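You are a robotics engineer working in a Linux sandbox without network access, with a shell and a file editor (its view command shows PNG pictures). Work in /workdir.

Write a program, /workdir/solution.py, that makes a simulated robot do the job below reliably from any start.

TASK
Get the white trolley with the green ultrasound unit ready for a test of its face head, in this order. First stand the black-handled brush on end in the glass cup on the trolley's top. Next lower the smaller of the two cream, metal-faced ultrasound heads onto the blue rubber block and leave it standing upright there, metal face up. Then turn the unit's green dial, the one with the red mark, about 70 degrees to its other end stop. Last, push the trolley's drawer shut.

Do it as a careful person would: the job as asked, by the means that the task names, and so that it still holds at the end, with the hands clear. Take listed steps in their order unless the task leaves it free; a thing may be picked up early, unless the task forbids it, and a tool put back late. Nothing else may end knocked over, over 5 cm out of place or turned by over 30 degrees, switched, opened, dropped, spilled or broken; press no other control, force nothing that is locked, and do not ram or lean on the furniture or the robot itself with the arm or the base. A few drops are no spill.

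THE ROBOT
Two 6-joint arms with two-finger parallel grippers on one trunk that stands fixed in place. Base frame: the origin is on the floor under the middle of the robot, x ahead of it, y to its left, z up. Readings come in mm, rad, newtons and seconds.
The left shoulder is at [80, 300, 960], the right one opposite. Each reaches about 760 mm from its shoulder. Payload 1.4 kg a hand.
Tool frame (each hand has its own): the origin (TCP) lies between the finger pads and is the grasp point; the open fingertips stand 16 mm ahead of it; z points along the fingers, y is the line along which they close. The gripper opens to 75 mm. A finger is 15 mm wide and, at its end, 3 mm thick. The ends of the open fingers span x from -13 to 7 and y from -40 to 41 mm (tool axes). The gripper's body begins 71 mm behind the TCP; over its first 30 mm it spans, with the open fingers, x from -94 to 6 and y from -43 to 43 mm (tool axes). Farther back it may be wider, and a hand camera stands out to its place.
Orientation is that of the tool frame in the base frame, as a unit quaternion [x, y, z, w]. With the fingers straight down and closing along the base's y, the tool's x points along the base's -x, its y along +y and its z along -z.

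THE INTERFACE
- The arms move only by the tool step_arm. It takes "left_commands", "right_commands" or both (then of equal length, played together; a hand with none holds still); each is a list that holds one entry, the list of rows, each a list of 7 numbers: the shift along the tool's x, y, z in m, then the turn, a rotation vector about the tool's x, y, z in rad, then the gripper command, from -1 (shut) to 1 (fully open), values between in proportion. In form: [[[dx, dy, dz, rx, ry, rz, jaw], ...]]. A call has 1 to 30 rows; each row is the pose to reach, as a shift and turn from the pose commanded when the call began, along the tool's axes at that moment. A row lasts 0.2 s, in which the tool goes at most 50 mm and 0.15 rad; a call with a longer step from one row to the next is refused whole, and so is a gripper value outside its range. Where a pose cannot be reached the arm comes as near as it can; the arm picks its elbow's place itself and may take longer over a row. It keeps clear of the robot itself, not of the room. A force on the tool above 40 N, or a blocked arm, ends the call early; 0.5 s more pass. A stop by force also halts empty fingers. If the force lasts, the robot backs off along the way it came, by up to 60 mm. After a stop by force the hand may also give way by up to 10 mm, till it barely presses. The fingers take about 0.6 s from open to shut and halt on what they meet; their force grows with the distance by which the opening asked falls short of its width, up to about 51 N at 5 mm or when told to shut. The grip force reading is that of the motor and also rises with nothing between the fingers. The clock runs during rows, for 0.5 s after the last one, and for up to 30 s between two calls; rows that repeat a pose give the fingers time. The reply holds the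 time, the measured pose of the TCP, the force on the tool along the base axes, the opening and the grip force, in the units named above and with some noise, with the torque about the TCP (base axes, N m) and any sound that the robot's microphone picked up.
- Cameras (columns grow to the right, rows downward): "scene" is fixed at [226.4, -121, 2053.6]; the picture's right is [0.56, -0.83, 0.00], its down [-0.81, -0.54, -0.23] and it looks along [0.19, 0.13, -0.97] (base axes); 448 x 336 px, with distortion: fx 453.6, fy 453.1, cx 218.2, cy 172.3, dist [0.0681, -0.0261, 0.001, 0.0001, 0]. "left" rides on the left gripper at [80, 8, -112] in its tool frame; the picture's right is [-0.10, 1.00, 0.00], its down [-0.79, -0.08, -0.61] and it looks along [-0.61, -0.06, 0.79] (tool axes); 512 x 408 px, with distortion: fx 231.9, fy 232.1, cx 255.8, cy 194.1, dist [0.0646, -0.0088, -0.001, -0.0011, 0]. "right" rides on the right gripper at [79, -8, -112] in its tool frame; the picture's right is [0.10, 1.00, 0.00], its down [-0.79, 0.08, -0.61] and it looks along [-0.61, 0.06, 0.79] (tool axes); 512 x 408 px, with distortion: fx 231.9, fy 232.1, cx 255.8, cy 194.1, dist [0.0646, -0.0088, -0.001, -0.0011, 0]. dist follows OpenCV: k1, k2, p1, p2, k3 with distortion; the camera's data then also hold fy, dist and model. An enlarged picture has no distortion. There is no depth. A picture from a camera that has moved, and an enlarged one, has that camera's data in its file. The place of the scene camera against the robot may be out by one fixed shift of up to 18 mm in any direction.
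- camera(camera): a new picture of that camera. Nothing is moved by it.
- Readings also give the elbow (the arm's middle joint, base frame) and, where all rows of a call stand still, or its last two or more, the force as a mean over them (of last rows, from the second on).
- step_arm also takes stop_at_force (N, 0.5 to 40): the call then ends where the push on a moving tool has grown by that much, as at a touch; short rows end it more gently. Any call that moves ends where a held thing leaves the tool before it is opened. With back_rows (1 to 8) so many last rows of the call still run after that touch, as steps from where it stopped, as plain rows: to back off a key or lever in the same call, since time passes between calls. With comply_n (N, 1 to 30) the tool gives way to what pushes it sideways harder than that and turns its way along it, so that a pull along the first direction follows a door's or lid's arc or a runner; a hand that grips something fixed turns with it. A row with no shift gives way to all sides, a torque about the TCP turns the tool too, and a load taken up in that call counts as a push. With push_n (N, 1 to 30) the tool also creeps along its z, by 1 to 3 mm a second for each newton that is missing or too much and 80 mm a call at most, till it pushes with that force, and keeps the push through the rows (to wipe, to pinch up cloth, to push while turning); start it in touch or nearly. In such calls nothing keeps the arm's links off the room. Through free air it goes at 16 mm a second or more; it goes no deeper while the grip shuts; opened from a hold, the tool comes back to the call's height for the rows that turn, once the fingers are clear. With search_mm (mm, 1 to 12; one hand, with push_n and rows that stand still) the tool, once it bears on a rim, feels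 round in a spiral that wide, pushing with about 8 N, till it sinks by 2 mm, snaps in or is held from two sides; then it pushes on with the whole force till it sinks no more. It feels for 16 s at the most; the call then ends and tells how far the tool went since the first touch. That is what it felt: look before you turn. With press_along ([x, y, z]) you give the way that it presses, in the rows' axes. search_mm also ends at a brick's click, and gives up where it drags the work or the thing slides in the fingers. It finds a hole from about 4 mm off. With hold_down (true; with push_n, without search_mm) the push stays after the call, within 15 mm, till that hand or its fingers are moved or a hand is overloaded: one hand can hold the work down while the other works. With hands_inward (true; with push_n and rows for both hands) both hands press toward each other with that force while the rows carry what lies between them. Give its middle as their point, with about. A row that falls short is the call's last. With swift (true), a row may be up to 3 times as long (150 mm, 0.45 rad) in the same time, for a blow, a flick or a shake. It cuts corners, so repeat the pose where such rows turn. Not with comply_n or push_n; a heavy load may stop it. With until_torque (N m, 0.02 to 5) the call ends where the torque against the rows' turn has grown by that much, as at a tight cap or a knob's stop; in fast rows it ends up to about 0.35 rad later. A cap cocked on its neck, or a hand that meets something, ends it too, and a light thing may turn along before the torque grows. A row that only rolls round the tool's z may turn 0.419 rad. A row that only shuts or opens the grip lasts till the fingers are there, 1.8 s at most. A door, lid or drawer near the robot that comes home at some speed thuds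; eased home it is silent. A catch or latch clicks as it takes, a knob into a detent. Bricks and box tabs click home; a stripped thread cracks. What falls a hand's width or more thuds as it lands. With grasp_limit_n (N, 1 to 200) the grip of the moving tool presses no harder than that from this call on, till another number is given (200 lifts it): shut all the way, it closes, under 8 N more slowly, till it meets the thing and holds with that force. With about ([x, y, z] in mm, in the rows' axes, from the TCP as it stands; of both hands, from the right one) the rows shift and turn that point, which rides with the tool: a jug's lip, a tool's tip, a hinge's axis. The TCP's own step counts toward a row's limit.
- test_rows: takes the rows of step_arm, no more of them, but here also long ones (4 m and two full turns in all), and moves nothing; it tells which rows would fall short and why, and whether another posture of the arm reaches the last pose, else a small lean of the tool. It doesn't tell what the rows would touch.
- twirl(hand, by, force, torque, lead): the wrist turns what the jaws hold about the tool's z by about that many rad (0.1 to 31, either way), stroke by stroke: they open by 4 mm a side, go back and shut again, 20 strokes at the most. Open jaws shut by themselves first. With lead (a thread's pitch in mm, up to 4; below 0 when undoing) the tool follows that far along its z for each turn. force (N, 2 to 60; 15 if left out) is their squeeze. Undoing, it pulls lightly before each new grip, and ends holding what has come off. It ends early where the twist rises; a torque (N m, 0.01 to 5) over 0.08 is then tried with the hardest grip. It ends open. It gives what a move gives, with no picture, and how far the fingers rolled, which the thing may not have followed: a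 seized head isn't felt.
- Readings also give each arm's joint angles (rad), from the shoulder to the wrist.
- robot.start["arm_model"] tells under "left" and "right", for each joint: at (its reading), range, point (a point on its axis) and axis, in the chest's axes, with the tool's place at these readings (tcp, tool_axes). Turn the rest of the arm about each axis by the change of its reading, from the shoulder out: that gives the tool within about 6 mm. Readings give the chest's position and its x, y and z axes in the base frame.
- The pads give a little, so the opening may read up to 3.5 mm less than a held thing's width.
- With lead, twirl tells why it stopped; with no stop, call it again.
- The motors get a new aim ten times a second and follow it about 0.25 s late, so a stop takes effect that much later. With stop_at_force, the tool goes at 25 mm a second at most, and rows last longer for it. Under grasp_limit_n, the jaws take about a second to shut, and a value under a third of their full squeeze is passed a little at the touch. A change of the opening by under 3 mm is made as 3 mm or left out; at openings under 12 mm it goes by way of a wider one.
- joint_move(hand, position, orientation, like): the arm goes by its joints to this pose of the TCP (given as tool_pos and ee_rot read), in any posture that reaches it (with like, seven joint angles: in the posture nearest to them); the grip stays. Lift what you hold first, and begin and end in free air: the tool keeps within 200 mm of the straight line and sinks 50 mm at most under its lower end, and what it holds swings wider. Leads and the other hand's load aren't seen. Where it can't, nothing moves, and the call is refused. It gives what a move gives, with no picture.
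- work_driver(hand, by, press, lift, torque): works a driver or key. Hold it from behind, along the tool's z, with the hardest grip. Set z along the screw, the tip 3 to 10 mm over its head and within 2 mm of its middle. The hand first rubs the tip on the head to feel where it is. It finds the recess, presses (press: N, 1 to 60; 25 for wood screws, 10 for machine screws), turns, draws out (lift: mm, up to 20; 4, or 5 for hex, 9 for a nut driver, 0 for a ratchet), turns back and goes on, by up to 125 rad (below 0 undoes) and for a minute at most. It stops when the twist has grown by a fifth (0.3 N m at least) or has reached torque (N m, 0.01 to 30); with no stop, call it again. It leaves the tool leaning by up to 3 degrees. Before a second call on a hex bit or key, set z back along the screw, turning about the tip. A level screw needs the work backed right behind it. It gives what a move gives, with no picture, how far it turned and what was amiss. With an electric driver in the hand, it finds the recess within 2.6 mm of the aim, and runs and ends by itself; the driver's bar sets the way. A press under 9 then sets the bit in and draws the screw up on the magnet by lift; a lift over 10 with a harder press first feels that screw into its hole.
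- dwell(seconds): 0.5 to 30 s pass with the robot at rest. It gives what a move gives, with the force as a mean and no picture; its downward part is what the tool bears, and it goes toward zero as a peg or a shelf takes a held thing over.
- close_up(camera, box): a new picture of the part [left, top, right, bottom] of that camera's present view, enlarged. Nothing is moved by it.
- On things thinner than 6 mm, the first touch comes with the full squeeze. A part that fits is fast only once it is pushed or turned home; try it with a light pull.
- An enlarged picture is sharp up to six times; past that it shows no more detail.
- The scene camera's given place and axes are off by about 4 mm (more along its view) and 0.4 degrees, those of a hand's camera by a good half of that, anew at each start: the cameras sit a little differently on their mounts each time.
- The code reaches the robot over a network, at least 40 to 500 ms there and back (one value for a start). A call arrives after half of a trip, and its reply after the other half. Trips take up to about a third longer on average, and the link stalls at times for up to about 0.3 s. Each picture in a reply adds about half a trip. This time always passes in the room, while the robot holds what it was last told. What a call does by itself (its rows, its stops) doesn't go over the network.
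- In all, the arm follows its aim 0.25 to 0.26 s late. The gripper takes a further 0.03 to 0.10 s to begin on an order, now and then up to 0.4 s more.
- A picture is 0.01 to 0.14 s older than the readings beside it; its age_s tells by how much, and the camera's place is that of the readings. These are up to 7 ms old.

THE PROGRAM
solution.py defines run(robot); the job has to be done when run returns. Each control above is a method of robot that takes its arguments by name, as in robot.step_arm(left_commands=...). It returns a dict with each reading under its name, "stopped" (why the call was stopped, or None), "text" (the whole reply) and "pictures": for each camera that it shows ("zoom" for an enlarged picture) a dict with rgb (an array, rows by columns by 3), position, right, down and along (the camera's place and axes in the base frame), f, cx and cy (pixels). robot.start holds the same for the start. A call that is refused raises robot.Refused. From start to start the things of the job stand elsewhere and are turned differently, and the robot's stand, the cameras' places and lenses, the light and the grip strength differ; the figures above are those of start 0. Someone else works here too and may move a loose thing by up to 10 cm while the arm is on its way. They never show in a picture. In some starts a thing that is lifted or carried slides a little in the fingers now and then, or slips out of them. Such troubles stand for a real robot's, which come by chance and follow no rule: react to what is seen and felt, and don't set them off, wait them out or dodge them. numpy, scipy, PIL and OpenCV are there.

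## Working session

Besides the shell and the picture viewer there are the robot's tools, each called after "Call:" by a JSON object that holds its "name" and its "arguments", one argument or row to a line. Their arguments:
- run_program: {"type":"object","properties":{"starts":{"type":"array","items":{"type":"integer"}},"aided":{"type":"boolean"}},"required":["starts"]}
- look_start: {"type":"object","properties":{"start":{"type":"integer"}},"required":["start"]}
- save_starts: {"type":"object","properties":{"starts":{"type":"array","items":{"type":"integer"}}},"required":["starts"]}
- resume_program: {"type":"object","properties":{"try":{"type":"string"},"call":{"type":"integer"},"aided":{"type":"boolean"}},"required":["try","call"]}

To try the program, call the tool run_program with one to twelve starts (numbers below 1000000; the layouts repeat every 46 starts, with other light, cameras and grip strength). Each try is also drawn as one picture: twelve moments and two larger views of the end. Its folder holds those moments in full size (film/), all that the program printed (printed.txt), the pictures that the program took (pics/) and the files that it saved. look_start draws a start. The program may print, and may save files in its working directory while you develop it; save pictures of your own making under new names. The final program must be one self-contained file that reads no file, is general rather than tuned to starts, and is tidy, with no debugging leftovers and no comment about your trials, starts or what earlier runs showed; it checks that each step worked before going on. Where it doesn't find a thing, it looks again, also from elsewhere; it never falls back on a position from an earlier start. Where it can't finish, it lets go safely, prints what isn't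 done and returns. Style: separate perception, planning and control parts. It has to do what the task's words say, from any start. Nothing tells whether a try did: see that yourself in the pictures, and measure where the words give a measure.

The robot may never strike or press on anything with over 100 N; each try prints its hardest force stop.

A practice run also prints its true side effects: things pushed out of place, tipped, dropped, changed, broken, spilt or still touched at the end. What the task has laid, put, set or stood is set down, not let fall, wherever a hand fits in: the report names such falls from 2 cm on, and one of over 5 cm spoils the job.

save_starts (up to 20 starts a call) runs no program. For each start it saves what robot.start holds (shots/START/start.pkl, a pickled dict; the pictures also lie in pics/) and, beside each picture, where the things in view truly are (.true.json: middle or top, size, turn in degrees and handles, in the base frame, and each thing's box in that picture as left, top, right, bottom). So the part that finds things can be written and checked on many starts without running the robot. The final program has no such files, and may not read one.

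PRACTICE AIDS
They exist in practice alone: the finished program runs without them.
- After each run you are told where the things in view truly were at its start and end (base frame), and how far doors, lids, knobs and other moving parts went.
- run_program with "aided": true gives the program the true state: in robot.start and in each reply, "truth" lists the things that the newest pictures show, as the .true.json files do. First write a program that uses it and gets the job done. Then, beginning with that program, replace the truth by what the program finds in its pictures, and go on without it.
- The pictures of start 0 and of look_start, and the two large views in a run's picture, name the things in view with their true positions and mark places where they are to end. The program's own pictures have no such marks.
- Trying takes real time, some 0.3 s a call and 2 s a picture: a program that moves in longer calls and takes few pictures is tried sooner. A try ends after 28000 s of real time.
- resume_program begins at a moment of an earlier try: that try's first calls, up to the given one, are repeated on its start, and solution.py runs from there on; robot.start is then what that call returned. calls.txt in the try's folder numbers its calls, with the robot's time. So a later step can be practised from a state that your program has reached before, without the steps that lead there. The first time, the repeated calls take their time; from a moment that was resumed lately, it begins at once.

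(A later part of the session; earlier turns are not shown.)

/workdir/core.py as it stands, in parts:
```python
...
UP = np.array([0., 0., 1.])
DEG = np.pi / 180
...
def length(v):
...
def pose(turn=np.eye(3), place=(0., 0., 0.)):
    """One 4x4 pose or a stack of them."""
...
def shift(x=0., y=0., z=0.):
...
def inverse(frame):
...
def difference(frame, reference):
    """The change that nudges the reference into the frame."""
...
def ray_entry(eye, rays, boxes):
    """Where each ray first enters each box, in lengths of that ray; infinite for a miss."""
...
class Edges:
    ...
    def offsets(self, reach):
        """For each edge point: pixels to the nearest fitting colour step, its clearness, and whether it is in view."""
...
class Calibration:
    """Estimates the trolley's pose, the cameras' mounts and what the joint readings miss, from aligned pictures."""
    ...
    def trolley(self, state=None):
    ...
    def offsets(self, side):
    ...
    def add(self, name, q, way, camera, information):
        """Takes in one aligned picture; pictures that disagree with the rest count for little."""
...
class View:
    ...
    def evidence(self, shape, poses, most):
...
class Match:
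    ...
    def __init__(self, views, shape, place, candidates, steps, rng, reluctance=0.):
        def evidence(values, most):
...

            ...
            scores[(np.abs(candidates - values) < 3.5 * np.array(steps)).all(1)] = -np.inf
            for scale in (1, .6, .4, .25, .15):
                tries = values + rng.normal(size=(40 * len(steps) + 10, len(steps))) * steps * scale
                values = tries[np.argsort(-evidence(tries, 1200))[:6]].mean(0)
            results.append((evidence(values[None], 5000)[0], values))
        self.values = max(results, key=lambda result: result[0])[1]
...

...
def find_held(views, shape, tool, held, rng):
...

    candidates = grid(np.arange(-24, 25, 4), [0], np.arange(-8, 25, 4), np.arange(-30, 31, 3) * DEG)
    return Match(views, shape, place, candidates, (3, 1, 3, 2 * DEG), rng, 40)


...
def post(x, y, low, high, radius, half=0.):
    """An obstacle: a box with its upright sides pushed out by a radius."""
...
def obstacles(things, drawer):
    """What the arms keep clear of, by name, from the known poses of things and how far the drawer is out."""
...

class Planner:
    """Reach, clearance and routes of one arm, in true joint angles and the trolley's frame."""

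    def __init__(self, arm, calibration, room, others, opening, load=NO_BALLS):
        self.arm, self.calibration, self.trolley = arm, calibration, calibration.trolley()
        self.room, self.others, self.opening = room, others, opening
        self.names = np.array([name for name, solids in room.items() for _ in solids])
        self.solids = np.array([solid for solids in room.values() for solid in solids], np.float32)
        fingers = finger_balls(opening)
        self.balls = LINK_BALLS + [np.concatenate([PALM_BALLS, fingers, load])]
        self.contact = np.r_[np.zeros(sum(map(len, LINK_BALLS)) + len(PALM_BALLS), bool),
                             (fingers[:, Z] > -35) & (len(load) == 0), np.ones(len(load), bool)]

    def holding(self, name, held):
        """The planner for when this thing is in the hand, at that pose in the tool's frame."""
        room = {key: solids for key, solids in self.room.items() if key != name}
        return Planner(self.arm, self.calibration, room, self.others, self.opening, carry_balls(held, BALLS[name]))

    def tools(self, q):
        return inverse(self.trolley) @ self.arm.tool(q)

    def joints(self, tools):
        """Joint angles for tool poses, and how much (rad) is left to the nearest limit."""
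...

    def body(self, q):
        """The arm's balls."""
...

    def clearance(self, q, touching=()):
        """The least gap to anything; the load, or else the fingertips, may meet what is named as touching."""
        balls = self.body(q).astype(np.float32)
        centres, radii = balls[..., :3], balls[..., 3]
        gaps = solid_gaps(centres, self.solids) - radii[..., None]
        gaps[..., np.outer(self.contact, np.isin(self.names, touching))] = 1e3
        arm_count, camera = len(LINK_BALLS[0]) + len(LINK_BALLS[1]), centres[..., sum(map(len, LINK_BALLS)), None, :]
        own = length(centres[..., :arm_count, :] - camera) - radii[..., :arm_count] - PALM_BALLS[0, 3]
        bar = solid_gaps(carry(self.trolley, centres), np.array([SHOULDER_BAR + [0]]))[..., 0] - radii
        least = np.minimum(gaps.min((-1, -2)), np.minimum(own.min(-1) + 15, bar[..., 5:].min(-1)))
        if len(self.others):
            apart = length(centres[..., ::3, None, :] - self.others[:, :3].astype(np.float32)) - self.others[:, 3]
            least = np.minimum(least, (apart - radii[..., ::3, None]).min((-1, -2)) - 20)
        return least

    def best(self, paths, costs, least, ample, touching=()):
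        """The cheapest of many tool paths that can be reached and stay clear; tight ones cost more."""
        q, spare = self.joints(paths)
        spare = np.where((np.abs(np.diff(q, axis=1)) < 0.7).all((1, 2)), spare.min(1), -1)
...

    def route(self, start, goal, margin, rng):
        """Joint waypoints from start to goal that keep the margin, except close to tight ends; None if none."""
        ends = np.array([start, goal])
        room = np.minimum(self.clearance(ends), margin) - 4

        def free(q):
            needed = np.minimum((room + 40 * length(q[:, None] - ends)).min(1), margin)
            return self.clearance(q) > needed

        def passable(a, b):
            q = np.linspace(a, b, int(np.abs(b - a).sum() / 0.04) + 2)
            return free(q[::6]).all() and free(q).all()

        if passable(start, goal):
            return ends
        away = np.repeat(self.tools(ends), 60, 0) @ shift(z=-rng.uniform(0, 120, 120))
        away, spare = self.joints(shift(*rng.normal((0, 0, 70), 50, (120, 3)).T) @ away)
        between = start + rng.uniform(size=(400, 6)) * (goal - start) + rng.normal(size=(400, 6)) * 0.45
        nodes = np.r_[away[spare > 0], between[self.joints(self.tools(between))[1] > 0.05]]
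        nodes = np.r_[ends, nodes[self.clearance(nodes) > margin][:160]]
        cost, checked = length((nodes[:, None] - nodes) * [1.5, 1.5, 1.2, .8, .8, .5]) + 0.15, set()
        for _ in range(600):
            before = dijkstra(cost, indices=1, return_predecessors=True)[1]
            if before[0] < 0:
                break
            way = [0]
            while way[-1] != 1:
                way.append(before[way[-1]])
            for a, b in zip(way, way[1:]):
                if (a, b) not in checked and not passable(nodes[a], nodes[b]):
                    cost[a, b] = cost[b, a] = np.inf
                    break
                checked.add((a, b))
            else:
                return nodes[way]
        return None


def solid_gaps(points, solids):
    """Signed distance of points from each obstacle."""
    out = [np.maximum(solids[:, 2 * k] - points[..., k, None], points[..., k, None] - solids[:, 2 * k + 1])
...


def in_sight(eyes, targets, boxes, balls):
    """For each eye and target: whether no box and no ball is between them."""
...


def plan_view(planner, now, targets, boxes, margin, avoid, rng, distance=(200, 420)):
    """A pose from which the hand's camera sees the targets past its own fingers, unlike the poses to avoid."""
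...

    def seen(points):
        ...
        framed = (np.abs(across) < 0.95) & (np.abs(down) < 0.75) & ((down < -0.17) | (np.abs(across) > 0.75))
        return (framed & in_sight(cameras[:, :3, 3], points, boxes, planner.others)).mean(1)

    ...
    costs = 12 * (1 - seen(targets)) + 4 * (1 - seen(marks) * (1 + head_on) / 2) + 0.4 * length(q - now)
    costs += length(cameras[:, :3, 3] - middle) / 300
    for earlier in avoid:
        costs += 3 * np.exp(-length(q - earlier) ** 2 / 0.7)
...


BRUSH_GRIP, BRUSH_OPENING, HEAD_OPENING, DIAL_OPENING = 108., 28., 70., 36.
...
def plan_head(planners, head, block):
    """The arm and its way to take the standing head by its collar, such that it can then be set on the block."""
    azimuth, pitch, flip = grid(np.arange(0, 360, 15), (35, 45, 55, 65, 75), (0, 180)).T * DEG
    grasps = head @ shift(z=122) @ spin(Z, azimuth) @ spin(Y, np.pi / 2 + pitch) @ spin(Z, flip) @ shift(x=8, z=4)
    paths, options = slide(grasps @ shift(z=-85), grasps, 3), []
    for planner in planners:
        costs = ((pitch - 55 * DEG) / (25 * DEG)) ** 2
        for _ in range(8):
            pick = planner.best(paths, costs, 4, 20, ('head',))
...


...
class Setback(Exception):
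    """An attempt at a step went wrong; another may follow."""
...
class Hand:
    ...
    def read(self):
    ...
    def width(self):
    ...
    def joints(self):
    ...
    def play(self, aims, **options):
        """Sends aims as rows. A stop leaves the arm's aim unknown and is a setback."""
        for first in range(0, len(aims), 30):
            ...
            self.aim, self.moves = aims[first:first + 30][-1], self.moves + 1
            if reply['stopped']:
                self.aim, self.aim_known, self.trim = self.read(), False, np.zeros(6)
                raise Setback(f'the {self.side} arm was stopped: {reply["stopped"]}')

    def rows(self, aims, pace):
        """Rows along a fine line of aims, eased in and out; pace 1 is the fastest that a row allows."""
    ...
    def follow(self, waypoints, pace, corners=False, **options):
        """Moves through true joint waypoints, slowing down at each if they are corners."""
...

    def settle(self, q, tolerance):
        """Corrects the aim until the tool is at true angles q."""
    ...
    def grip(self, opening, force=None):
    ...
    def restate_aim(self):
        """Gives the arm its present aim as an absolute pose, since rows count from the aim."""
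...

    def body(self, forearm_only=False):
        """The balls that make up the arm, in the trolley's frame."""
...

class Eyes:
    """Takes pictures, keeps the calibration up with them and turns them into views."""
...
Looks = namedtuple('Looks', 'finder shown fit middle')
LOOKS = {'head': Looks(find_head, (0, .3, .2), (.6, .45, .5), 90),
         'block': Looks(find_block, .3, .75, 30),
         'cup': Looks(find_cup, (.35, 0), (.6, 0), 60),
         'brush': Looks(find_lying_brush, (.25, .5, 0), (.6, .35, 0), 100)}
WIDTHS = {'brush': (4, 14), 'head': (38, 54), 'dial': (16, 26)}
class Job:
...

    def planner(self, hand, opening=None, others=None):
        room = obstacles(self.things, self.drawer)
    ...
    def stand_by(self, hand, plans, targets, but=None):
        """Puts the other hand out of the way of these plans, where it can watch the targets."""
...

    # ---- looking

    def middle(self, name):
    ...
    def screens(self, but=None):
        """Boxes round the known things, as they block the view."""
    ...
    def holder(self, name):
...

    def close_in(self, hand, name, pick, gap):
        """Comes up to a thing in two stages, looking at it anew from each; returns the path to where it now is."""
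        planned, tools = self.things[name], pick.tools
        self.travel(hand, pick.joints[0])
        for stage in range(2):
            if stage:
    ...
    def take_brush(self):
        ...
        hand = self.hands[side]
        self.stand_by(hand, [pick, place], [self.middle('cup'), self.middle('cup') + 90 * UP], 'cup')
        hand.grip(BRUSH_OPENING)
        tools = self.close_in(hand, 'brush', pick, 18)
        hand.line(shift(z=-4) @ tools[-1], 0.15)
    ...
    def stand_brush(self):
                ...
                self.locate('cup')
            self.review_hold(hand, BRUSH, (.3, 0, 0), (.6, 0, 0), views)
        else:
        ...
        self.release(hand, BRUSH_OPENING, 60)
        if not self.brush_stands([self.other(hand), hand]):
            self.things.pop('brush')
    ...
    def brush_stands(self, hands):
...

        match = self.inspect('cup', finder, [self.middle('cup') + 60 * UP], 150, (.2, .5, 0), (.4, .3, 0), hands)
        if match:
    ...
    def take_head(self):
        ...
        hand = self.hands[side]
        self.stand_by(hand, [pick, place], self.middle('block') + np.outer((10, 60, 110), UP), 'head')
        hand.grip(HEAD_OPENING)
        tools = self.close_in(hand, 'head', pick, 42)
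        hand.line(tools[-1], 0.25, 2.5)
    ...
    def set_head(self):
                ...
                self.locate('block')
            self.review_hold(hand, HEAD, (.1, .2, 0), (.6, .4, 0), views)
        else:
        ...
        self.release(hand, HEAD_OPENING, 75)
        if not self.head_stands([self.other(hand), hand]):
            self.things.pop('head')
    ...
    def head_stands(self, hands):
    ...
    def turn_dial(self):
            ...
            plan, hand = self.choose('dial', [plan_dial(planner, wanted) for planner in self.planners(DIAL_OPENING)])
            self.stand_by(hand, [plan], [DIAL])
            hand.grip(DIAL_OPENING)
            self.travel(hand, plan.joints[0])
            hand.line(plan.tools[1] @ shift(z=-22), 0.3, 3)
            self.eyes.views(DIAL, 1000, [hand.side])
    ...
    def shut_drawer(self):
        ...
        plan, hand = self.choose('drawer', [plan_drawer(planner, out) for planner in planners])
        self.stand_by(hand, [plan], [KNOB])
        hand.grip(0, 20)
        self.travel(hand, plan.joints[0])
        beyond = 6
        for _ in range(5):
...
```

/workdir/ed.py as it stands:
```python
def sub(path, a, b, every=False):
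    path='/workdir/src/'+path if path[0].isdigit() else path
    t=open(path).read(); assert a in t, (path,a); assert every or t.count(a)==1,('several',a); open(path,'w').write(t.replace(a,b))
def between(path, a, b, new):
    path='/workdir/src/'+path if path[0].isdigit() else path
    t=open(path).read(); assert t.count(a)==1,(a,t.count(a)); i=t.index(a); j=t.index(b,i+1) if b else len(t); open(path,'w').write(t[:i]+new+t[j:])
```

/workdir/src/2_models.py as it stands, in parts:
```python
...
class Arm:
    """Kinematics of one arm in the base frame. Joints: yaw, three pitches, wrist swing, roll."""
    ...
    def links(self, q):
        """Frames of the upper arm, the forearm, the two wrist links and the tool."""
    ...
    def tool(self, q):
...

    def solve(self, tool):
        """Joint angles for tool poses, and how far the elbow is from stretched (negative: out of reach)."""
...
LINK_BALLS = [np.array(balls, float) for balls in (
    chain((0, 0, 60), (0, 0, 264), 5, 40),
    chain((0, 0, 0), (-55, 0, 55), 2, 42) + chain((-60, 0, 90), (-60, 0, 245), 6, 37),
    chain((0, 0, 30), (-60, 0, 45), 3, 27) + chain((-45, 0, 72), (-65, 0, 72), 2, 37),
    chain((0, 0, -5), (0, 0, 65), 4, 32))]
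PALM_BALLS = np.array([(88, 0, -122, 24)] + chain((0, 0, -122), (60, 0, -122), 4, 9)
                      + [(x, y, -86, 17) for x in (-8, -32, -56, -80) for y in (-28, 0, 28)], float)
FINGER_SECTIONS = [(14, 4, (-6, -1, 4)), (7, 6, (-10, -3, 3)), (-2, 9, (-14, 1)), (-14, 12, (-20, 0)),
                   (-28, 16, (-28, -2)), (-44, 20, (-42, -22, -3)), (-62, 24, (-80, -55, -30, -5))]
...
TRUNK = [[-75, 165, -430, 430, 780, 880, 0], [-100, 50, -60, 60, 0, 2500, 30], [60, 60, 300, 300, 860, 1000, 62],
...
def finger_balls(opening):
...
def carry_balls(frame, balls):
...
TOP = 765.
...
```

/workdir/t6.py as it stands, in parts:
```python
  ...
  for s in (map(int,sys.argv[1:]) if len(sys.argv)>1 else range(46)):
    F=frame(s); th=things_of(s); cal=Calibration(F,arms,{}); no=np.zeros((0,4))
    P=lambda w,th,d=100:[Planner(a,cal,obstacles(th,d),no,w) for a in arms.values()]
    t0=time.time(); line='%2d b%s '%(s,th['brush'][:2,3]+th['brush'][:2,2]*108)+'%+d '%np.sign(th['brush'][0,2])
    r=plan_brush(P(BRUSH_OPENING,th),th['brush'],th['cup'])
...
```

```bash
cd /workdir && python - <<'E'
from ed import *
t='4_things.py'
sub(t,"""            for scale in (1, .6, .4, .25, .15):
                tries = values + rng.normal(size=(40 * len(steps) + 10, len(steps))) * steps * scale
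                values = tries[np.argsort(-evidence(tries, 1200))[:6]].mean(0)
""","""            spread = np.diag(np.square(steps, dtype=float))
            for _ in range(2 + 2 * len(steps)):
                tries = rng.multivariate_normal(values, spread, 30 * len(steps) + 10)
                better = tries[np.argsort(-evidence(tries, 1000))[:2 * len(steps) + 3]] - values
                values, spread = values + better.mean(0), 0.3 * spread + 0.7 * better.T @ better / len(better)
""")
sub(t,"(3, 1, 3, 2 * DEG), rng, 40)","(3, 1, 3, 2 * DEG), rng, 25)")
p='5_planning.py'
between(p,"class Planner:","    def tools(self, q):",'''class Planner:
    """Reach, clearance and routes of one arm, in true joint angles and the trolley's frame."""

    def __init__(self, arm, calibration, room, other, opening, load=NO_BALLS):
        self.arm, self.calibration, self.trolley = arm, calibration, calibration.trolley()
        self.room, self.other, self.opening = room, other, opening
        self.names = np.array([name for name, solids in room.items() for _ in solids])
        self.solids = np.array([solid for solids in room.values() for solid in solids], np.float32)
        x, y, z = calibration.mounts['scene'][:3, 3]
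        self.trunk = np.array(TRUNK + [post(x, y, z - 100, z + 500, 90)], np.float32)
        fingers = finger_balls(opening)
        self.balls = LINK_BALLS + [np.concatenate([PALM_BALLS, fingers, load])]
        self.contact = np.r_[np.zeros(sum(map(len, LINK_BALLS)) + len(PALM_BALLS), bool),
                             (fingers[:, Z] > -35) & (len(load) == 0), np.ones(len(load), bool)]

    def holding(self, name, held):
        """The planner for when this thing is in the hand, at that pose in the tool's frame."""
        room = {key: solids for key, solids in self.room.items() if key != name}
        return Planner(self.arm, self.calibration, room, self.other, self.opening, carry_balls(held, BALLS[name]))

''')
between(p,"    def body(self, q):","    def best(",'''    def clearance(self, q, touching=()):
        """The least gap to anything; the load, or else the fingertips, may meet what is named as touching."""
        balls = self.arm.balls(q, self.balls, inverse(self.trolley))
        gaps = solid_gaps(balls[..., :3], self.solids) - balls[..., 3:]
        gaps[..., np.outer(self.contact, np.isin(self.names, touching))] = 1e3
        return np.minimum(gaps.min((-1, -2)), np.minimum(self.own_clearance(q, 0), self.own_clearance(q, 1)))

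    def own_clearance(self, q, as_read):
        """The least gap to the robot itself, either truly or as the robot reckons it from its readings."""
        other, other_q = self.other
        balls = self.arm.balls(q - as_read * self.calibration.offsets(self.arm.side), ROUGH_BALLS)
        others = other.balls(other_q - as_read * self.calibration.offsets(other.side), ROUGH_BALLS)
        upper, fore, hand = len(ROUGH_BALLS[0]), len(ROUGH_BALLS[1]), len(ROUGH_BALLS[-1])
        trunk = solid_gaps(balls[..., upper:, :3], self.trunk) - balls[..., upper:, 3:]
        return np.min([trunk.min((-1, -2)), ball_gaps(balls[..., upper:, :], others) - 10,
                       ball_gaps(balls[..., -hand:, :], balls[..., :upper + fore, :]) + 25], 0)

''')
between(p,"    def route(self","def solid_gaps",'''    def route(self, start, goal, margin, rng):
        """Joint waypoints from start to goal that keep the margin, except close to tight ends; None if none.

        A load is kept low."""
        ends, way = np.array([start, goal]), None
        room = np.minimum(self.clearance(ends), margin) - 4

        def free(q):
            return self.clearance(q) > np.minimum((room + 40 * length(q[:, None] - ends)).min(1), margin)

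        def passable(a, b):
            q = np.linspace(a, b, int(np.abs(b - a).sum() / 0.04) + 2)
            return free(q[::6]).all() and free(q).all()

        def costs(nodes):
            middles = self.arm.tool((nodes[:, None] + nodes) / 2)[..., Z, 3]
            height = np.maximum(middles - 900, 0) / (100 if len(self.balls[-1]) > BARE_HAND else 400)
            return length((nodes[:, None] - nodes) * [1.5, 1.5, 1.2, .8, .8, .5]) * (1 + height) + 0.3

        if passable(start, goal):
            return ends
        for spread in (.3, .5, .2, .35, .12):
            guide = ends if way is None else way
            along = rng.uniform(0, len(guide) - 1, 500)
            near = np.stack([np.interp(along, np.arange(len(guide)), angles) for angles in guide.T], 1)
            near = near + rng.normal(size=near.shape) * spread
            away = self.tools(ends)[rng.integers(2, size=80)] @ shift(z=-rng.uniform(0, 120, 80))
            away = self.joints(shift(*rng.normal((0, 0, 70), 50, (80, 3)).T) @ away)[0]
            nodes = rng.permutation(np.r_[away, near])
            reached, spare = self.joints(self.tools(nodes))
            nodes = nodes[(spare > 0.03) & (np.abs(reached - nodes).max(1) < 1e-3)]
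            nodes = np.r_[ends, guide[1:-1], nodes[free(nodes)][:110]]
            found = shortest_way(nodes, costs(nodes), passable)
            way = way if found is None else found
        return way


def shortest_way(nodes, costs, passable):
    """The cheapest way from the first node to the second, its legs being checked only as they come into question."""
    checked = set()
    for _ in range(400):
        before, way = dijkstra(costs, indices=1, return_predecessors=True)[1], [0]
        if before[0] < 0:
            break
        while way[-1] != 1:
            way.append(before[way[-1]])
        for a, b in zip(way, way[1:]):
            if (a, b) not in checked and not passable(nodes[a], nodes[b]):
                costs[a, b] = costs[b, a] = np.inf
                break
            checked.add((a, b))
        else:
            return nodes[way]
    return None


def ball_gaps(balls, others):
    """The least gap between two sets of balls."""
    apart = length(balls[..., :, None, :3] - others[..., None, :, :3])
    return (apart - balls[..., :, None, 3] - others[..., None, :, 3]).min((-1, -2))


''')
between(p,"def in_sight(","def plan_view(",'''def in_sight(eyes, targets, boxes):
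    """For each eye and target: whether no box is between them."""
    return np.array([ray_entry(eye, targets - eye, boxes).min(-1) > 0.97 for eye in eyes])


''')
sub(p,"points, boxes, planner.others))","points, boxes))")
sub(p,"    costs += length(cameras[:, :3, 3] - middle) / 300\n","    costs += length(cameras[:, :3, 3] - middle) / 300 + 0.5 * length(q - planner.arm.rest)\n")
sub(p,"        costs = ((pitch - 55 * DEG) / (25 * DEG)) ** 2\n","        costs = ((pitch - 55 * DEG) / (25 * DEG)) ** 2 + 4 * (grasps[:, Z, X] > 0)\n")
sub(p,'''"""The arm and its way to take the standing head by its collar, such that it can then be set on the block."""''','''"""The arm and its way to take the standing head by its collar, such that it can then be set on the block.

    The camera is best under the hand, where it sees the whole head."""''')
m='2_models.py'
sub(m,"    def solve(self, tool):",'''    def balls(self, q, parts, frame=np.eye(4)):
        """Balls fixed to the links, in the base frame or as carried by another."""
        return np.concatenate([carry_balls(frame @ link, part) for link, part in zip(self.links(q), parts)],
                              -2).astype(np.float32)

    def solve(self, tool):''')
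sub(m,"FINGER_SECTIONS =","""ROUGH_BALLS = [part[::2] for part in LINK_BALLS] + [np.array(
    [(88, 0, -122, 24)] + [(x, y, -80, 26) for x in (-12, -72) for y in (-26, 26)]
    + [(-4, y, z, 22) for y in (-24, 24) for z in (-38, -4)], float)]
FINGER_SECTIONS =""")
sub(p,"(100 if len(self.balls[-1]) > BARE_HAND else 400)","(100 if self.loaded else 400)")
sub(p,"self.room, self.other, self.opening = room, other, opening","self.room, self.other, self.opening, self.loaded = room, other, opening, len(load) > 0")
sub(p,"(fingers[:, Z] > -35) & (len(load) == 0)","(fingers[:, Z] > -35) & (not self.loaded)")
c='6_control.py'
between(c,"    def body(self, forearm_only","class Eyes",'''    def body(self, forearm_only):
        """The balls that make up the arm, in the trolley's frame."""
        parts = LINK_BALLS + ([] if forearm_only else [np.r_[PALM_BALLS, finger_balls(self.width())]])
        return self.arm.balls(self.joints(), parts, inverse(self.calibration.trolley()))


''')
sub(c,"""            if reply['stopped']:
                self.aim, self.aim_known, self.trim = self.read(), False, np.zeros(6)
                raise Setback(f'the {self.side} arm was stopped: {reply["stopped"]}')
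""","""            if reply['stopped'] or 'out of reach' in reply['text']:
                self.lose_aim(reply['stopped'] or 'a pose was out of its reach')

    def lose_aim(self, why):
        self.aim, self.aim_known, self.trim = self.read(), False, np.zeros(6)
        raise Setback(f'the {self.side} arm was stopped: {why}')
""")
sub(c,'''"""Sends aims as rows. A stop leaves the arm's aim unknown and is a setback."""''','''"""Sends aims as rows. A stop or a row that falls short is a setback."""''')
j='7_job.py'
between(j,"    def planner(self, hand","    # ---- looking",'''    def planner(self, hand, opening=None, other_at_rest=False):
        room, other = obstacles(self.things, self.drawer), self.other(hand)
        if 'head' not in self.things and not self.holder('head'):
            room['unseen'] = [[-280, 280, -15, 260, TOP, TOP + HEAD_HEIGHT, 0]]
        planner = Planner(hand.arm, self.eyes.calibration, room,
                          (other.arm, other.arm.rest if other_at_rest else other.joints()),
                          hand.width() if opening is None else opening)
        return planner.holding(*hand.hold[:2]) if hand.hold else planner

    def planners(self, opening):
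        return [self.planner(hand, opening, True) for hand in self.hands.values()]

    def margin(self, hand):
        return (55, 35, 25)[min(self.eyes.aligned[hand.side], 2)]

    def travel(self, hand, goal, pace=0.85):
        hand.restate_aim()
        planner = self.planner(hand)
        for margin in (self.margin(hand), self.margin(hand) - 12):
            route = planner.route(hand.joints(), goal, margin, self.rng)
            if route is not None:
                return hand.travel(route, pace)
        raise Setback(f'there is no way for the {hand.side} arm')

    def rest(self, hand):
        """Takes an empty hand out of the other's way."""
        if not hand.hold and np.abs(hand.joints() - hand.arm.rest).max() > 8 * DEG:
            self.travel(hand, hand.arm.rest)

    def take_post(self, hand, targets, but=None, distance=(200, 420)):
        """Brings a hand to where its camera sees the targets."""
        self.rest(self.other(hand))
        plan = plan_view(self.planner(hand), hand.joints(), np.array(targets, float), np.r_[SOLIDS, self.screens(but)],
                         self.margin(hand) + 5, self.posts[hand.side][-4:], self.rng, distance)
        if plan:
            self.posts[hand.side].append(plan.joints[0])
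            self.travel(hand, plan.joints[0])
        return plan is not None

    def start_on(self, hand, plan, opening):
        """Brings a hand to the first pose of a plan."""
        self.rest(self.other(hand))
        hand.grip(opening)
        self.travel(hand, plan.joints[0])

''')
sub(c,"    def settle(self, q, tolerance):",'''    def travel(self, route, pace):
        """Moves along a route through free air."""
        self.trim = np.zeros(6)
        self.follow(route[1:], pace, corners=True)
        if length(difference(self.arm.tool(self.joints()), self.arm.tool(route[-1]))[3:]) > 30:
            self.lose_aim('it did not arrive')

    def settle(self, q, tolerance):''')
sub(j,"Looks(find_head, (0, .3, .2), (.6, .45, .5), 90)","Looks(find_head, (0, .3, .45), (.3, .4, .55), 90)")
sub(j,"Looks(find_lying_brush, (.25, .5, 0), (.6, .35, 0), 100)","Looks(find_lying_brush, (.25, .5, 0, .2), (.6, .35, 0, .5), 100)")
sub(j,"def close_in(self, hand, name, pick, gap):","def close_in(self, hand, name, pick, opening, gap):")
sub(j,"        self.travel(hand, pick.joints[0])\n        for stage","        self.start_on(hand, pick, opening)\n        for stage")
sub(j,"""        self.stand_by(hand, [pick, place], [self.middle('cup'), self.middle('cup') + 90 * UP], 'cup')
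        hand.grip(BRUSH_OPENING)
        tools = self.close_in(hand, 'brush', pick, 18)""","        tools = self.close_in(hand, 'brush', pick, BRUSH_OPENING, 18)")
sub(j,"""        self.stand_by(hand, [pick, place], self.middle('block') + np.outer((10, 60, 110), UP), 'head')
        hand.grip(HEAD_OPENING)
        tools = self.close_in(hand, 'head', pick, 42)""","        tools = self.close_in(hand, 'head', pick, HEAD_OPENING, 42)")
sub(j,"BRUSH, (.3, 0, 0), (.6, 0, 0), views)","BRUSH, (.3, 0, 0, .2), (.6, 0, 0, .5), views)")
sub(j,"150, (.2, .5, 0), (.4, .3, 0), hands)","150, (.2, .5, 0, .2), (.4, .3, 0, .45), hands)")
sub(j,"HEAD, (.1, .2, 0), (.6, .4, 0), views)","HEAD, (.3, .2, .45), (.6, .4, .58), views)")
sub(j,"self.brush_stands([self.other(hand), hand])","self.brush_stands([hand, self.other(hand)])")
sub(j,"self.head_stands([self.other(hand), hand])","self.head_stands([hand, self.other(hand)])")
sub(j,"""            self.stand_by(hand, [plan], [DIAL])
            hand.grip(DIAL_OPENING)
            self.travel(hand, plan.joints[0])
""","            self.start_on(hand, plan, DIAL_OPENING)\n")
sub(j,"""        self.stand_by(hand, [plan], [KNOB])
        hand.grip(0, 20)
        self.travel(hand, plan.joints[0])
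""","        self.start_on(hand, plan, 0)\n")
sub('t6.py',"Planner(a,cal,obstacles(th,d),no,w) for a in arms.values()","Planner(a,cal,obstacles(th,d),(o,o.rest),w) for a,o in zip(arms.values(),list(arms.values())[::-1])")
sub('t6.py',"Calibration(F,arms,{})","Calibration(F,arms,{'scene':pose(place=load(s)['pictures']['scene']['position'])})")
sub('t6.py',"    t0=time.time(); line='%2d b%s '","    print([int(p.clearance(p.arm.rest)) for p in P(75,th)],end=' ')\n    t0=time.time(); line='%2d b%s '")
E
python build.py harness.py && python t8.py | grep held; python -c "
from core import *
a=Arm('left'); print(a.tool(a.rest).round(2))"; python t6.py | grep -v "^   " | cut -c1-175
```

```text
1685 lines; longest 122
held [-230.8   93.1  815.6] z[ 2.3  0.6 57.2] s[96 74 74] f[96 92 73] 1.0s
held [-230.8   93.1  815.6] z[ 2.3  0.6 57.3] s[96 74 74] f[96 92 73] 0.9s
held [-230.6   93.1  815.5] z[ 2.3  0.6 57.3] s[96 74 74] f[96 92 73] 1.0s
held [-230.7   93.1  815.6] z[ 2.2  0.6 57.3] s[96 74 74] f[96 92 73] 1.0s
[[-9.1000e-01  3.8000e-01  1.6000e-01  2.7044e+02]
 [ 3.9000e-01  9.2000e-01  7.0000e-02  4.1843e+02]
 [-1.2000e-01  1.2000e-01 -9.8000e-01  1.0394e+03]
 [ 0.0000e+00  0.0000e+00  0.0000e+00  1.0000e+00]]
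[127, 127]  0 b[80. 20.] -1 r bd0 tilt 10 lean 20 cam-1 c3.8/11; az  86 dn 21 c1.0/12 0.2s | head [-190.   10.] l az  29 dn 54 c0.0/20; az  14 dn 54 c0.0/20 0.5s
[127, 127]  1 b[148.   9.] +1 r bd0 tilt 10 lean 25 cam-1 c3.2/28; az  86 dn 21 c0.9/13 0.2s | head [-190.   10.] l az  29 dn 54 c0.0/20; az  14 dn 54 c0.0/20 0.5s
[122, 127]  2 b[97.  8.] +1 r bd0 tilt 10 lean 20 cam-1 c2.0/25; az  79 dn 22 c0.2/16 0.2s | head [-190.   11.] l az  29 dn 54 c0.0/20; az  14 dn 54 c0.0/20 0.5s
[122, 127]  3 b[22. 15.] -1 r bd0 tilt 10 lean 30 cam-1 c4.7/16; az  89 dn 22 c0.0/19 0.2s | head [-161.    7.] l az  44 dn 45 c0.2/21; az  44 dn 45 c0.0/17 0.5s
[127, 127]  4 b[77. 16.] -1 r bd0 tilt 10 lean 30 cam-1 c4.9/14; az  87 dn 16 c1.7/10 0.3s | head [-190.   10.] l az  29 dn 54 c0.0/20; az  14 dn 54 c0.0/20 0.5s
[127, 127]  5 b[-39.   8.] +1 r bd0 tilt 20 lean 20 cam-1 c3.2/10; az  81 dn 23 c1.8/11 0.2s | head [-190.   10.] l az  29 dn 54 c0.0/20; az  14 dn 54 c0.0/20 0.5s
[127, 127]  6 b[-82.  12.] -1 r bd1 tilt-20 lean 15 cam+1 c1.6/14; az  85 dn 19 c1.5/15 0.4s | head [-190.   10.] l az  29 dn 54 c0.0/20; az  14 dn 54 c0.0/20 0.5s
[127, 127]  7 b[2. 1.] -1 r bd0 tilt 20 lean 15 cam-1 c1.9/25; az  85 dn 19 c1.5/15 0.2s | head [-190.   10.] l az  29 dn 54 c0.0/20; az  14 dn 54 c0.0/20 0.5s
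[122, 127]  8 b[68. 11.] +1 r bd0 tilt 10 lean 20 cam-1 c2.4/14; az  79 dn 22 c0.3/15 0.1s | head [-190.   11.] l az  29 dn 54 c0.0/20; az  14 dn 54 c0.0/20 0.5s
[127, 127]  9 b[68. 10.] +1 r bd0 tilt 10 lean 20 cam-1 c2.3/14; az  92 dn 17 c1.2/12 0.1s | head [-97.  12.] r az  75 dn 35 c0.6/21; az  60 dn 35 c0.0/20 0.5s
[127, 127] 10 b[-77.  38.] -1 r bd1 tilt-10 lean 30 cam+1 c6.3/ 7; az  87 dn 16 c1.7/10 0.2s | head [-190.   10.] l az  29 dn 54 c0.0/20; az  14 dn 54 c0.0/20 0.5s
[122, 127] 11 b[21.  8.] -1 r bd0 tilt 20 lean 20 cam-1 c2.7/21; az  81 dn 30 c0.2/17 0.2s | head [-190.   11.] l az  29 dn 54 c0.0/20; az  14 dn 54 c0.0/20 0.6s
[127, 127] 12 b[ 9. 37.] +1 r bd0 tilt 10 lean 25 cam-1 c5.3/ 6; az  86 dn 21 c0.9/13 0.2s | head [-190.   10.] l az  29 dn 54 c0.0/20; az  14 dn 54 c0.0/20 0.5s
[122, 127] 13 b[114.  21.] +1 r bd0 tilt  0 lean 25 cam-1 c4.2/10; az  84 dn 19 c1.0/14 0.1s | head [-130.   11.] r az  75 dn 45 c0.2/21; az  45 dn 45 c0.2/17 0.5s
[127, 127] 14 b[99. 10.] -1 r bd0 tilt 10 lean 20 cam-1 c2.6/15; az  80 dn 17 c2.3/10 0.2s | head [-190.   10.] l az  29 dn 54 c0.0/20; az  14 dn 54 c0.0/20 0.5s
[109, 127] 15 b[27. 11.] +1 l bd1 tilt-20 lean 10 cam-1 c0.7/15; az -27 dn 31 c3.6/ 5 0.1s | head [-216.    8.] l az   0 dn 54 c0.0/20; az   0 dn 54 c0.0/21 0.3s
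[109, 127] 16 b[68. 11.] +1 l bd1 tilt-30 lean 15 cam-1 c2.2/10; az  82 dn 35 c1.1/14 0.1s | head [-190.   11.] l az  29 dn 54 c0.0/20; az  14 dn 54 c0.0/20 0.3s
[127, 127] 17 b[21. 16.] -1 r bd0 tilt 10 lean 25 cam-1 c4.0/11; az  81 dn 22 c1.6/11 0.2s | head [-190.   10.] l az  29 dn 54 c0.0/20; az  14 dn 54 c0.0/20 0.5s
[127, 105] 18 b[-41.  29.] -1 r bd0 tilt 10 lean 30 cam-1 c7.5/ 4; az  87 dn 16 c1.8/ 9 0.4s | head [-190.   11.] l az  29 dn 54 c0.0/20; az  14 dn 54 c0.0/20 0.5s
[127, 127] 19 b[68. 11.] +1 NONE 0.0s | head [-108.   14.] l az  59 dn 35 c1.3/12; az  59 dn 35 c0.5/12 0.3s
[122, 127] 20 b[84.  6.] -1 r bd1 tilt  0 lean 30 cam+1 c4.7/17; az  90 dn 19 c1.0/14 0.1s | head [-132.   21.] r az  75 dn 45 c0.3/16; az  60 dn 45 c0.6/12 0.6s
[127, 127] 21 b[105.   9.] -1 r bd0 tilt 10 lean 20 cam-1 c2.5/14; az  84 dn 15 c1.6/ 9 0.2s | head [-179.    5.] l az  29 dn 45 c0.2/21; az  29 dn 45 c0.0/21 0.5s
[127, 127] 22 b[68. 10.] +1 r bd0 tilt 20 lean 25 cam-1 c4.5/16; az  82 dn 22 c2.0/17 0.2s | head [-190.   10.] l az  29 dn 54 c0.0/20; az  14 dn 54 c0.0/20 0.5s
[127, 127] 23 b[-19.   4.] +1 r bd0 tilt 10 lean 20 cam-1 c2.0/27; az  77 dn 19 c1.0/13 0.2s | head [-190.   10.] l az  29 dn 54 c0.0/20; az  14 dn 54 c0.0/20 0.5s
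[127, 127] 24 b[10. 13.] +1 l bd1 tilt-30 lean 30 cam-1 c4.8/15; az  68 dn 38 c1.9/18 0.1s | head [-190.   11.] l az  29 dn 54 c0.0/20; az  14 dn 54 c0.0/20 0.3s
[127, 127] 25 b[-4. 17.] +1 r bd0 tilt 10 lean 25 cam-1 c3.2/18; az  86 dn 21 c0.9/13 0.1s | head [-190.   10.] l az  29 dn 54 c0.0/20; az  14 dn 54 c0.0/20 0.5s
[127, 127] 26 b[135.  -6.] +1 r bd0 tilt  0 lean 20 cam-1 c2.0/34; az  93 dn 18 c2.4/ 9 0.1s | head [-101.   15.] l az  75 dn 35 c0.6/19; az  60 dn 35 c0.1/17 0.5s
[127, 127] 27 b[82. 12.] +1 r bd0 tilt 20 lean 20 cam-1 c2.0/30; az  81 dn 23 c1.4/16 0.2s | head [-190.   10.] l az  29 dn 54 c0.0/20; az  14 dn 54 c0.0/20 0.6s
[127, 127] 28 b[68. 11.] +1 r bd0 tilt  0 lean 25 cam-1 c4.2/27; az  98 dn 18 c1.6/11 0.1s | head [-97.  14.] r az  75 dn 35 c0.6/20; az  60 dn 35 c0.1/18 0.3s
[127, 127] 29 b[68. -2.] -1 l bd0 tilt 40 lean  5 cam+1 c0.1/21; az -32 dn 35 c3.6/ 7 0.3s | head [-245.    5.] l az   0 dn 54 c0.0/20; az   0 dn 54 c0.1/16 0.5s
[127, 127] 30 b[-65.   5.] -1 r bd0 tilt  0 lean 20 cam-1 c4.8/ 4; az  84 dn 19 c2.2/12 0.4s | head [-190.   10.] l az  29 dn 54 c0.0/20; az  14 dn 54 c0.0/20 0.6s
[127, 127] 31 b[111.  12.] -1 NONE 0.0s | head [-190.   11.] l az  29 dn 54 c0.0/20; az  14 dn 54 c0.0/20 0.5s
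[127, 127] 32 b[150.   5.] -1 r bd0 tilt 20 lean 20 cam-1 c2.9/16; az  86 dn 23 c1.0/18 0.1s | head [-190.   10.] l az  29 dn 54 c0.0/20; az  14 dn 54 c0.0/20 0.5s
[127, 127] 33 b[57. 24.] -1 l bd0 tilt 40 lean 15 cam+1 c1.2/17; az -34 dn 42 c1.1/15 0.3s | head [-190.   10.] l az  29 dn 54 c0.0/20; az  14 dn 54 c0.0/20 0.5s
[127, 127] 34 b[40. 19.] -1 r bd0 tilt 10 lean 30 cam-1 c5.2/12; az  87 dn 16 c1.7/10 0.3s | head [-190.   10.] l az  29 dn 54 c0.0/20; az  14 dn 54 c0.0/20 0.5s
[127, 127] 35 b[116.   9.] +1 r bd1 tilt-20 lean 35 cam+1 c7.9/33; az  86 dn 23 c1.5/13 0.3s | head [-190.   10.] l az  29 dn 54 c0.0/20; az  14 dn 54 c0.0/20 0.5s
[122, 127] 36 b[102.  18.] +1 r bd0 tilt  0 lean 25 cam-1 c4.3/10; az  84 dn 19 c1.0/14 0.1s | head [-131.   12.] r az  75 dn 45 c0.2/21; az  45 dn 45 c0.2/17 0.6s
[127, 127] 37 b[68. 10.] +1 r bd0 tilt 10 lean 20 cam-1 c2.3/14; az  79 dn 15 c1.6/ 9 0.1s | head [-190.   10.] l az  29 dn 54 c0.0/20; az  14 dn 54 c0.0/20 0.5s
[122, 127] 38 b[68. 11.] +1 r bd0 tilt 10 lean 20 cam-1 c2.4/14; az  79 dn 22 c0.0/18 0.1s | head [-117.   21.] r az  90 dn 45 c0.2/18; az  60 dn 45 c0.8/12 0.5s
[127, 127] 39 b[ 8. 24.] -1 l bd0 tilt 30 lean 30 cam+1 c6.4/ 7; az -35 dn 40 c2.0/12 0.3s | head [-107.   21.] r az  90 dn 45 c0.2/18; az  90 dn 45 c0.8/11 0.5s
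[127, 127] 40 b[ 2. 22.] -1 r bd0 tilt 20 lean 20 cam-1 c2.8/11; az  80 dn 18 c1.6/14 0.3s | head [-190.   10.] l az  29 dn 54 c0.0/20; az  14 dn 54 c0.0/20 0.5s
[127, 127] 41 b[1. 0.] +1 r bd0 tilt 10 lean 15 cam-1 c1.7/12; az  90 dn 15 c1.7/ 9 0.2s | head [-190.   11.] l az  29 dn 54 c0.0/19; az  14 dn 54 c0.0/19 0.5s
[127, 127] 42 b[-42.  16.] -1 r bd0 tilt 20 lean 25 cam-1 c3.2/21; az  69 dn 24 c3.3/11 0.3s | head [-226.    5.] l az   0 dn 54 c0.0/20; az   0 dn 54 c0.0/22 0.5s
[127, 127] 43 b[67. 24.] -1 r bd0 tilt 10 lean 30 cam-1 c4.6/18; az  91 dn 21 c0.5/14 0.2s | head [-122.    6.] l az  75 dn 45 c0.2/21; az  45 dn 45 c0.2/18 0.6s
[127, 127] 44 b[134.  16.] +1 NONE 0.1s | head [-101.   15.] r az  75 dn 35 c0.6/19; az  60 dn 35 c0.1/17 0.5s
[127, 127] 45 b[68. 10.] +1 r bd0 tilt 10 lean 20 cam-1 c2.3/14; az  92 dn 17 c1.2/12 0.1s | head [-122.    9.] l az  75 dn 45 c0.2/21; az  45 dn 45 c0.2/18 0.5s
```

Call:
{"name": "run_program", "arguments": {
  "starts": [2,9,0],
  "aided": true
}}

```text
start 2: the program ran to its end; ended at 273 s after 120 calls; force stops 0; side effects: none; picture: runs/011_start2/film.png
truly, at the start (base frame, mm): mask brush middle [566.0, -178.0, 770.0], turned -51.0 degrees; stick cup middle [483.0, 163.0, 810.0], turned -136.0 degrees; face ultrasound head middle [378.0, 11.0, 834.0], turned -135.0 degrees; test block middle [410.0, 99.0, 783.0], turned -135.0 degrees; ultrasound unit head dial middle [660.0, -217.0, 853.0], turned to 0.0 degrees (shut 0.0, open 70.0); white trolley drawer middle [505.0, -131.0, 671.0], slid to 100.0 (shut 0.0, open 270.0); lip wands box middle [548.0, 244.0, 796.0], turned -45.0 degrees; ultrasound unit start button middle [578.0, -122.0, 857.0], slid to -0.0 (shut 0.0,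 open 2.0); ultrasound unit power button middle [479.0, -23.0, 857.0], slid to -0.0 (shut 0.0, open 2.0); gel pad sachet middle [556.0, -191.0, 651.0], turned -42.0 degrees; gel pad sachet middle [489.0, -124.0, 651.0], turned -46.0 degrees; ultrasound unit cord middle [687.0, 255.0, 763.0]; gel pad sachet middle [624.0, -259.0, 651.0], turned -42.0 degrees; eye shield middle [426.0, 32.0, 654.0], turned -49.0 degrees; body ultrasound head middle [598.0, 124.0, 1106.0], turned -135.0 degrees; eye shield middle [379.0, -18.0, 654.0], turned -41.0 degrees
truly, at the end (base frame, mm): mask brush middle [498.0, 177.0, 852.0], turned 76.0 degrees; stick cup middle [483.0, 163.0, 810.0], turned -135.0 degrees; face ultrasound head middle [408.0, 99.0, 870.0], turned -151.0 degrees; test block middle [410.0, 99.0, 783.0], turned -135.0 degrees; ultrasound unit head dial middle [660.0, -217.0, 853.0], turned to 70.0 degrees (shut 0.0, open 70.0); white trolley drawer middle [576.0, -61.0, 671.0], slid to -0.0 (shut 0.0, open 270.0); ultrasound unit start button middle [578.0, -122.0, 857.0], slid to -0.0 (shut 0.0, open 2.0); ultrasound unit power button middle [479.0, -23.0, 857.0], slid to -0.0 (shut 0.0, open 2.0); swab jar lid middle [711.0, -230.0, 584.0], turned -135.0 degrees; body oil bottle middle [532.0, -89.0, 481.0], turned -66.0 degrees; foam wash bottle middle [463.0, -32.0, 491.0], turned -74.0 degrees; ultrasound unit middle [672.0, -28.0, 979.0], turned -45.0 degrees; oil cleanser bottle middle [548.0, 39.0, 491.0], turned -73.0 degrees; cooling gel bottle middle [626.0, 4.0, 481.0], turned -66.0 degrees; contact gel bottle middle [449.0, 53.0, 481.0], turned -80.0 degrees; lip wands box middle [548.0, 244.0, 796.0], turned -45.0 degrees
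truly, parts that move: ultrasound unit head dial turns from 0 (shut) to 70 (open) degrees: 0 at the start, 0 to 70 on the way, 70 at the end; white trolley drawer slides from 0 (shut) to 270 (open) mm: 100 at the start, -0 to 100 on the way, -0 at the end; ultrasound unit start button slides from 0 (shut) to 2 (open) mm: -0 at the start, -0 to -0 on the way, -0 at the end; ultrasound unit power button slides from 0 (shut) to 2 (open) mm: -0 at the start, -0 to -0 on the way, -0 at the end
stand the brush in the cup: there is no way for the right arm
stand the brush in the cup: there is no way for the right arm
stand the brush in the cup: there is no way for the right arm
stand the brush in the cup: there is no way for the right arm
The job is done.
calls 120 pics 58 579s

start 9: the program ran to its end; ended at 306 s after 126 calls; force stops 0; side effects: none; picture: runs/011_start9/film.png
truly, at the start (base frame, mm): mask brush middle [546.0, -87.0, 770.0], turned -45.0 degrees; stick cup middle [489.0, 255.0, 810.0], turned -130.0 degrees; face ultrasound head middle [445.0, 16.0, 834.0], turned -34.0 degrees; test block middle [394.0, 148.0, 783.0], turned -138.0 degrees; ultrasound unit head dial middle [660.0, -146.0, 853.0], turned to 0.0 degrees (shut 0.0, open 70.0); white trolley drawer middle [505.0, -61.0, 671.0], slid to 100.0 (shut 0.0, open 270.0); lip wands box middle [548.0, 315.0, 796.0], turned -45.0 degrees; ultrasound unit power button middle [479.0, 48.0, 857.0], slid to -0.0 (shut 0.0, open 2.0); eye shield middle [426.0, 103.0, 654.0], turned -49.0 degrees; ultrasound unit start button middle [578.0, -51.0, 857.0], slid to -0.0 (shut 0.0, open 2.0); ultrasound unit cord middle [687.0, 326.0, 763.0]; body ultrasound head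 middle [598.0, 194.0, 1106.0], turned -135.0 degrees; gel pad sachet middle [556.0, -120.0, 651.0], turned -42.0 degrees; eye shield middle [379.0, 53.0, 654.0], turned -41.0 degrees; gel pad sachet middle [624.0, -188.0, 651.0], turned -42.0 degrees; gel pad sachet middle [489.0, -53.0, 651.0], turned -46.0 degrees
truly, at the end (base frame, mm): mask brush middle [502.0, 269.0, 849.0], turned 38.0 degrees; stick cup middle [489.0, 255.0, 810.0], turned -130.0 degrees; face ultrasound head middle [397.0, 150.0, 870.0], turned -49.0 degrees; test block middle [394.0, 148.0, 783.0], turned -138.0 degrees; ultrasound unit head dial middle [660.0, -146.0, 853.0], turned to 69.5 degrees (shut 0.0, open 70.0); white trolley drawer middle [576.0, 10.0, 671.0], slid to -0.0 (shut 0.0, open 270.0); ultrasound unit start button middle [578.0, -51.0, 857.0], slid to -0.0 (shut 0.0, open 2.0); ultrasound unit power button middle [479.0, 48.0, 857.0], slid to -0.0 (shut 0.0, open 2.0); swab jar lid middle [711.0, -159.0, 584.0], turned -135.0 degrees; body oil bottle middle [532.0, -19.0, 481.0], turned -66.0 degrees; foam wash bottle middle [463.0, 39.0, 491.0], turned -74.0 degrees; ultrasound unit middle [672.0, 42.0, 979.0], turned -45.0 degrees; oil cleanser bottle middle [548.0, 110.0, 491.0], turned -73.0 degrees; cooling gel bottle middle [626.0, 74.0, 481.0], turned -66.0 degrees; contact gel bottle middle [449.0, 124.0, 481.0], turned -80.0 degrees; lip wands box middle [548.0, 315.0, 796.0], turned -45.0 degrees
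truly, parts that move: ultrasound unit head dial turns from 0 (shut) to 70 (open) degrees: 0 at the start, 0 to 70 on the way, 69.5 at the end; white trolley drawer slides from 0 (shut) to 270 (open) mm: 100 at the start, -0 to 100 on the way, -0 at the end; ultrasound unit power button slides from 0 (shut) to 2 (open) mm: -0 at the start, -0 to -0 on the way, -0 at the end; ultrasound unit start button slides from 0 (shut) to 2 (open) mm: -0 at the start, -0 to -0 on the way, -0 at the end
stand the brush in the cup: the right arm was stopped: stopped in row 10 (right hand): the held thing left the tool; the commanded pose is now the measured one
stand the brush in the cup: the brush is not in the fingers
The job is done.
calls 126 pics 60 575s

start 0: the program ran to its end; ended at 238 s after 102 calls; force stops 0; side effects: none; picture: runs/011_start0/film.png
truly, at the start (base frame, mm): mask brush middle [591.0, -117.0, 770.0], turned 139.0 degrees; stick cup middle [477.0, 251.0, 810.0], turned -135.0 degrees; face ultrasound head middle [378.0, 81.0, 834.0], turned -135.0 degrees; test block middle [410.0, 170.0, 783.0], turned -135.0 degrees; ultrasound unit head dial middle [660.0, -146.0, 853.0], turned to 0.0 degrees (shut 0.0, open 70.0); white trolley drawer middle [505.0, -61.0, 671.0], slid to 100.0 (shut 0.0, open 270.0); lip wands box middle [548.0, 315.0, 796.0], turned -45.0 degrees; ultrasound unit power button middle [479.0, 48.0, 857.0], slid to -0.0 (shut 0.0, open 2.0); ultrasound unit start button middle [578.0, -51.0, 857.0], slid to -0.0 (shut 0.0, open 2.0); eye shield middle [426.0, 103.0, 654.0], turned -49.0 degrees; ultrasound unit cord middle [687.0, 326.0, 763.0]; body ultrasound head middle [598.0, 194.0, 1106.0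], turned -135.0 degrees; gel pad sachet middle [556.0, -120.0, 651.0], turned -42.0 degrees; eye shield middle [379.0, 53.0, 654.0], turned -41.0 degrees; gel pad sachet middle [624.0, -188.0, 651.0], turned -42.0 degrees; gel pad sachet middle [489.0, -53.0, 651.0], turned -46.0 degrees
truly, at the end (base frame, mm): mask brush middle [457.0, 257.0, 854.0], turned 165.0 degrees; stick cup middle [477.0, 251.0, 810.0], turned -135.0 degrees; face ultrasound head middle [410.0, 168.0, 870.0], turned -150.0 degrees; test block middle [410.0, 170.0, 783.0], turned -135.0 degrees; ultrasound unit head dial middle [660.0, -146.0, 853.0], turned to 70.0 degrees (shut 0.0, open 70.0); white trolley drawer middle [576.0, 10.0, 671.0], slid to -0.0 (shut 0.0, open 270.0); ultrasound unit start button middle [578.0, -51.0, 857.0], slid to -0.0 (shut 0.0, open 2.0); ultrasound unit power button middle [479.0, 48.0, 857.0], slid to -0.0 (shut 0.0, open 2.0); swab jar lid middle [711.0, -159.0, 584.0], turned -135.0 degrees; body oil bottle middle [532.0, -19.0, 481.0], turned -66.0 degrees; foam wash bottle middle [463.0, 39.0, 491.0], turned -74.0 degrees; ultrasound unit middle [672.0, 42.0, 979.0], turned -45.0 degrees; oil cleanser bottle middle [548.0, 110.0, 491.0], turned -73.0 degrees; cooling gel bottle middle [626.0, 74.0, 481.0], turned -66.0 degrees; contact gel bottle middle [449.0, 124.0, 481.0], turned -80.0 degrees; lip wands box middle [548.0, 315.0, 796.0], turned -45.0 degrees
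truly, parts that move: ultrasound unit head dial turns from 0 (shut) to 70 (open) degrees: 0 at the start, 0 to 70 on the way, 70 at the end; white trolley drawer slides from 0 (shut) to 270 (open) mm: 100 at the start, -0 to 100 on the way, -0 at the end; ultrasound unit power button slides from 0 (shut) to 2 (open) mm: -0 at the start, -0 to -0 on the way, -0 at the end; ultrasound unit start button slides from 0 (shut) to 2 (open) mm: -0 at the start, -0 to -0 on the way, -0 at the end
The job is done.
calls 102 pics 50 444s
```

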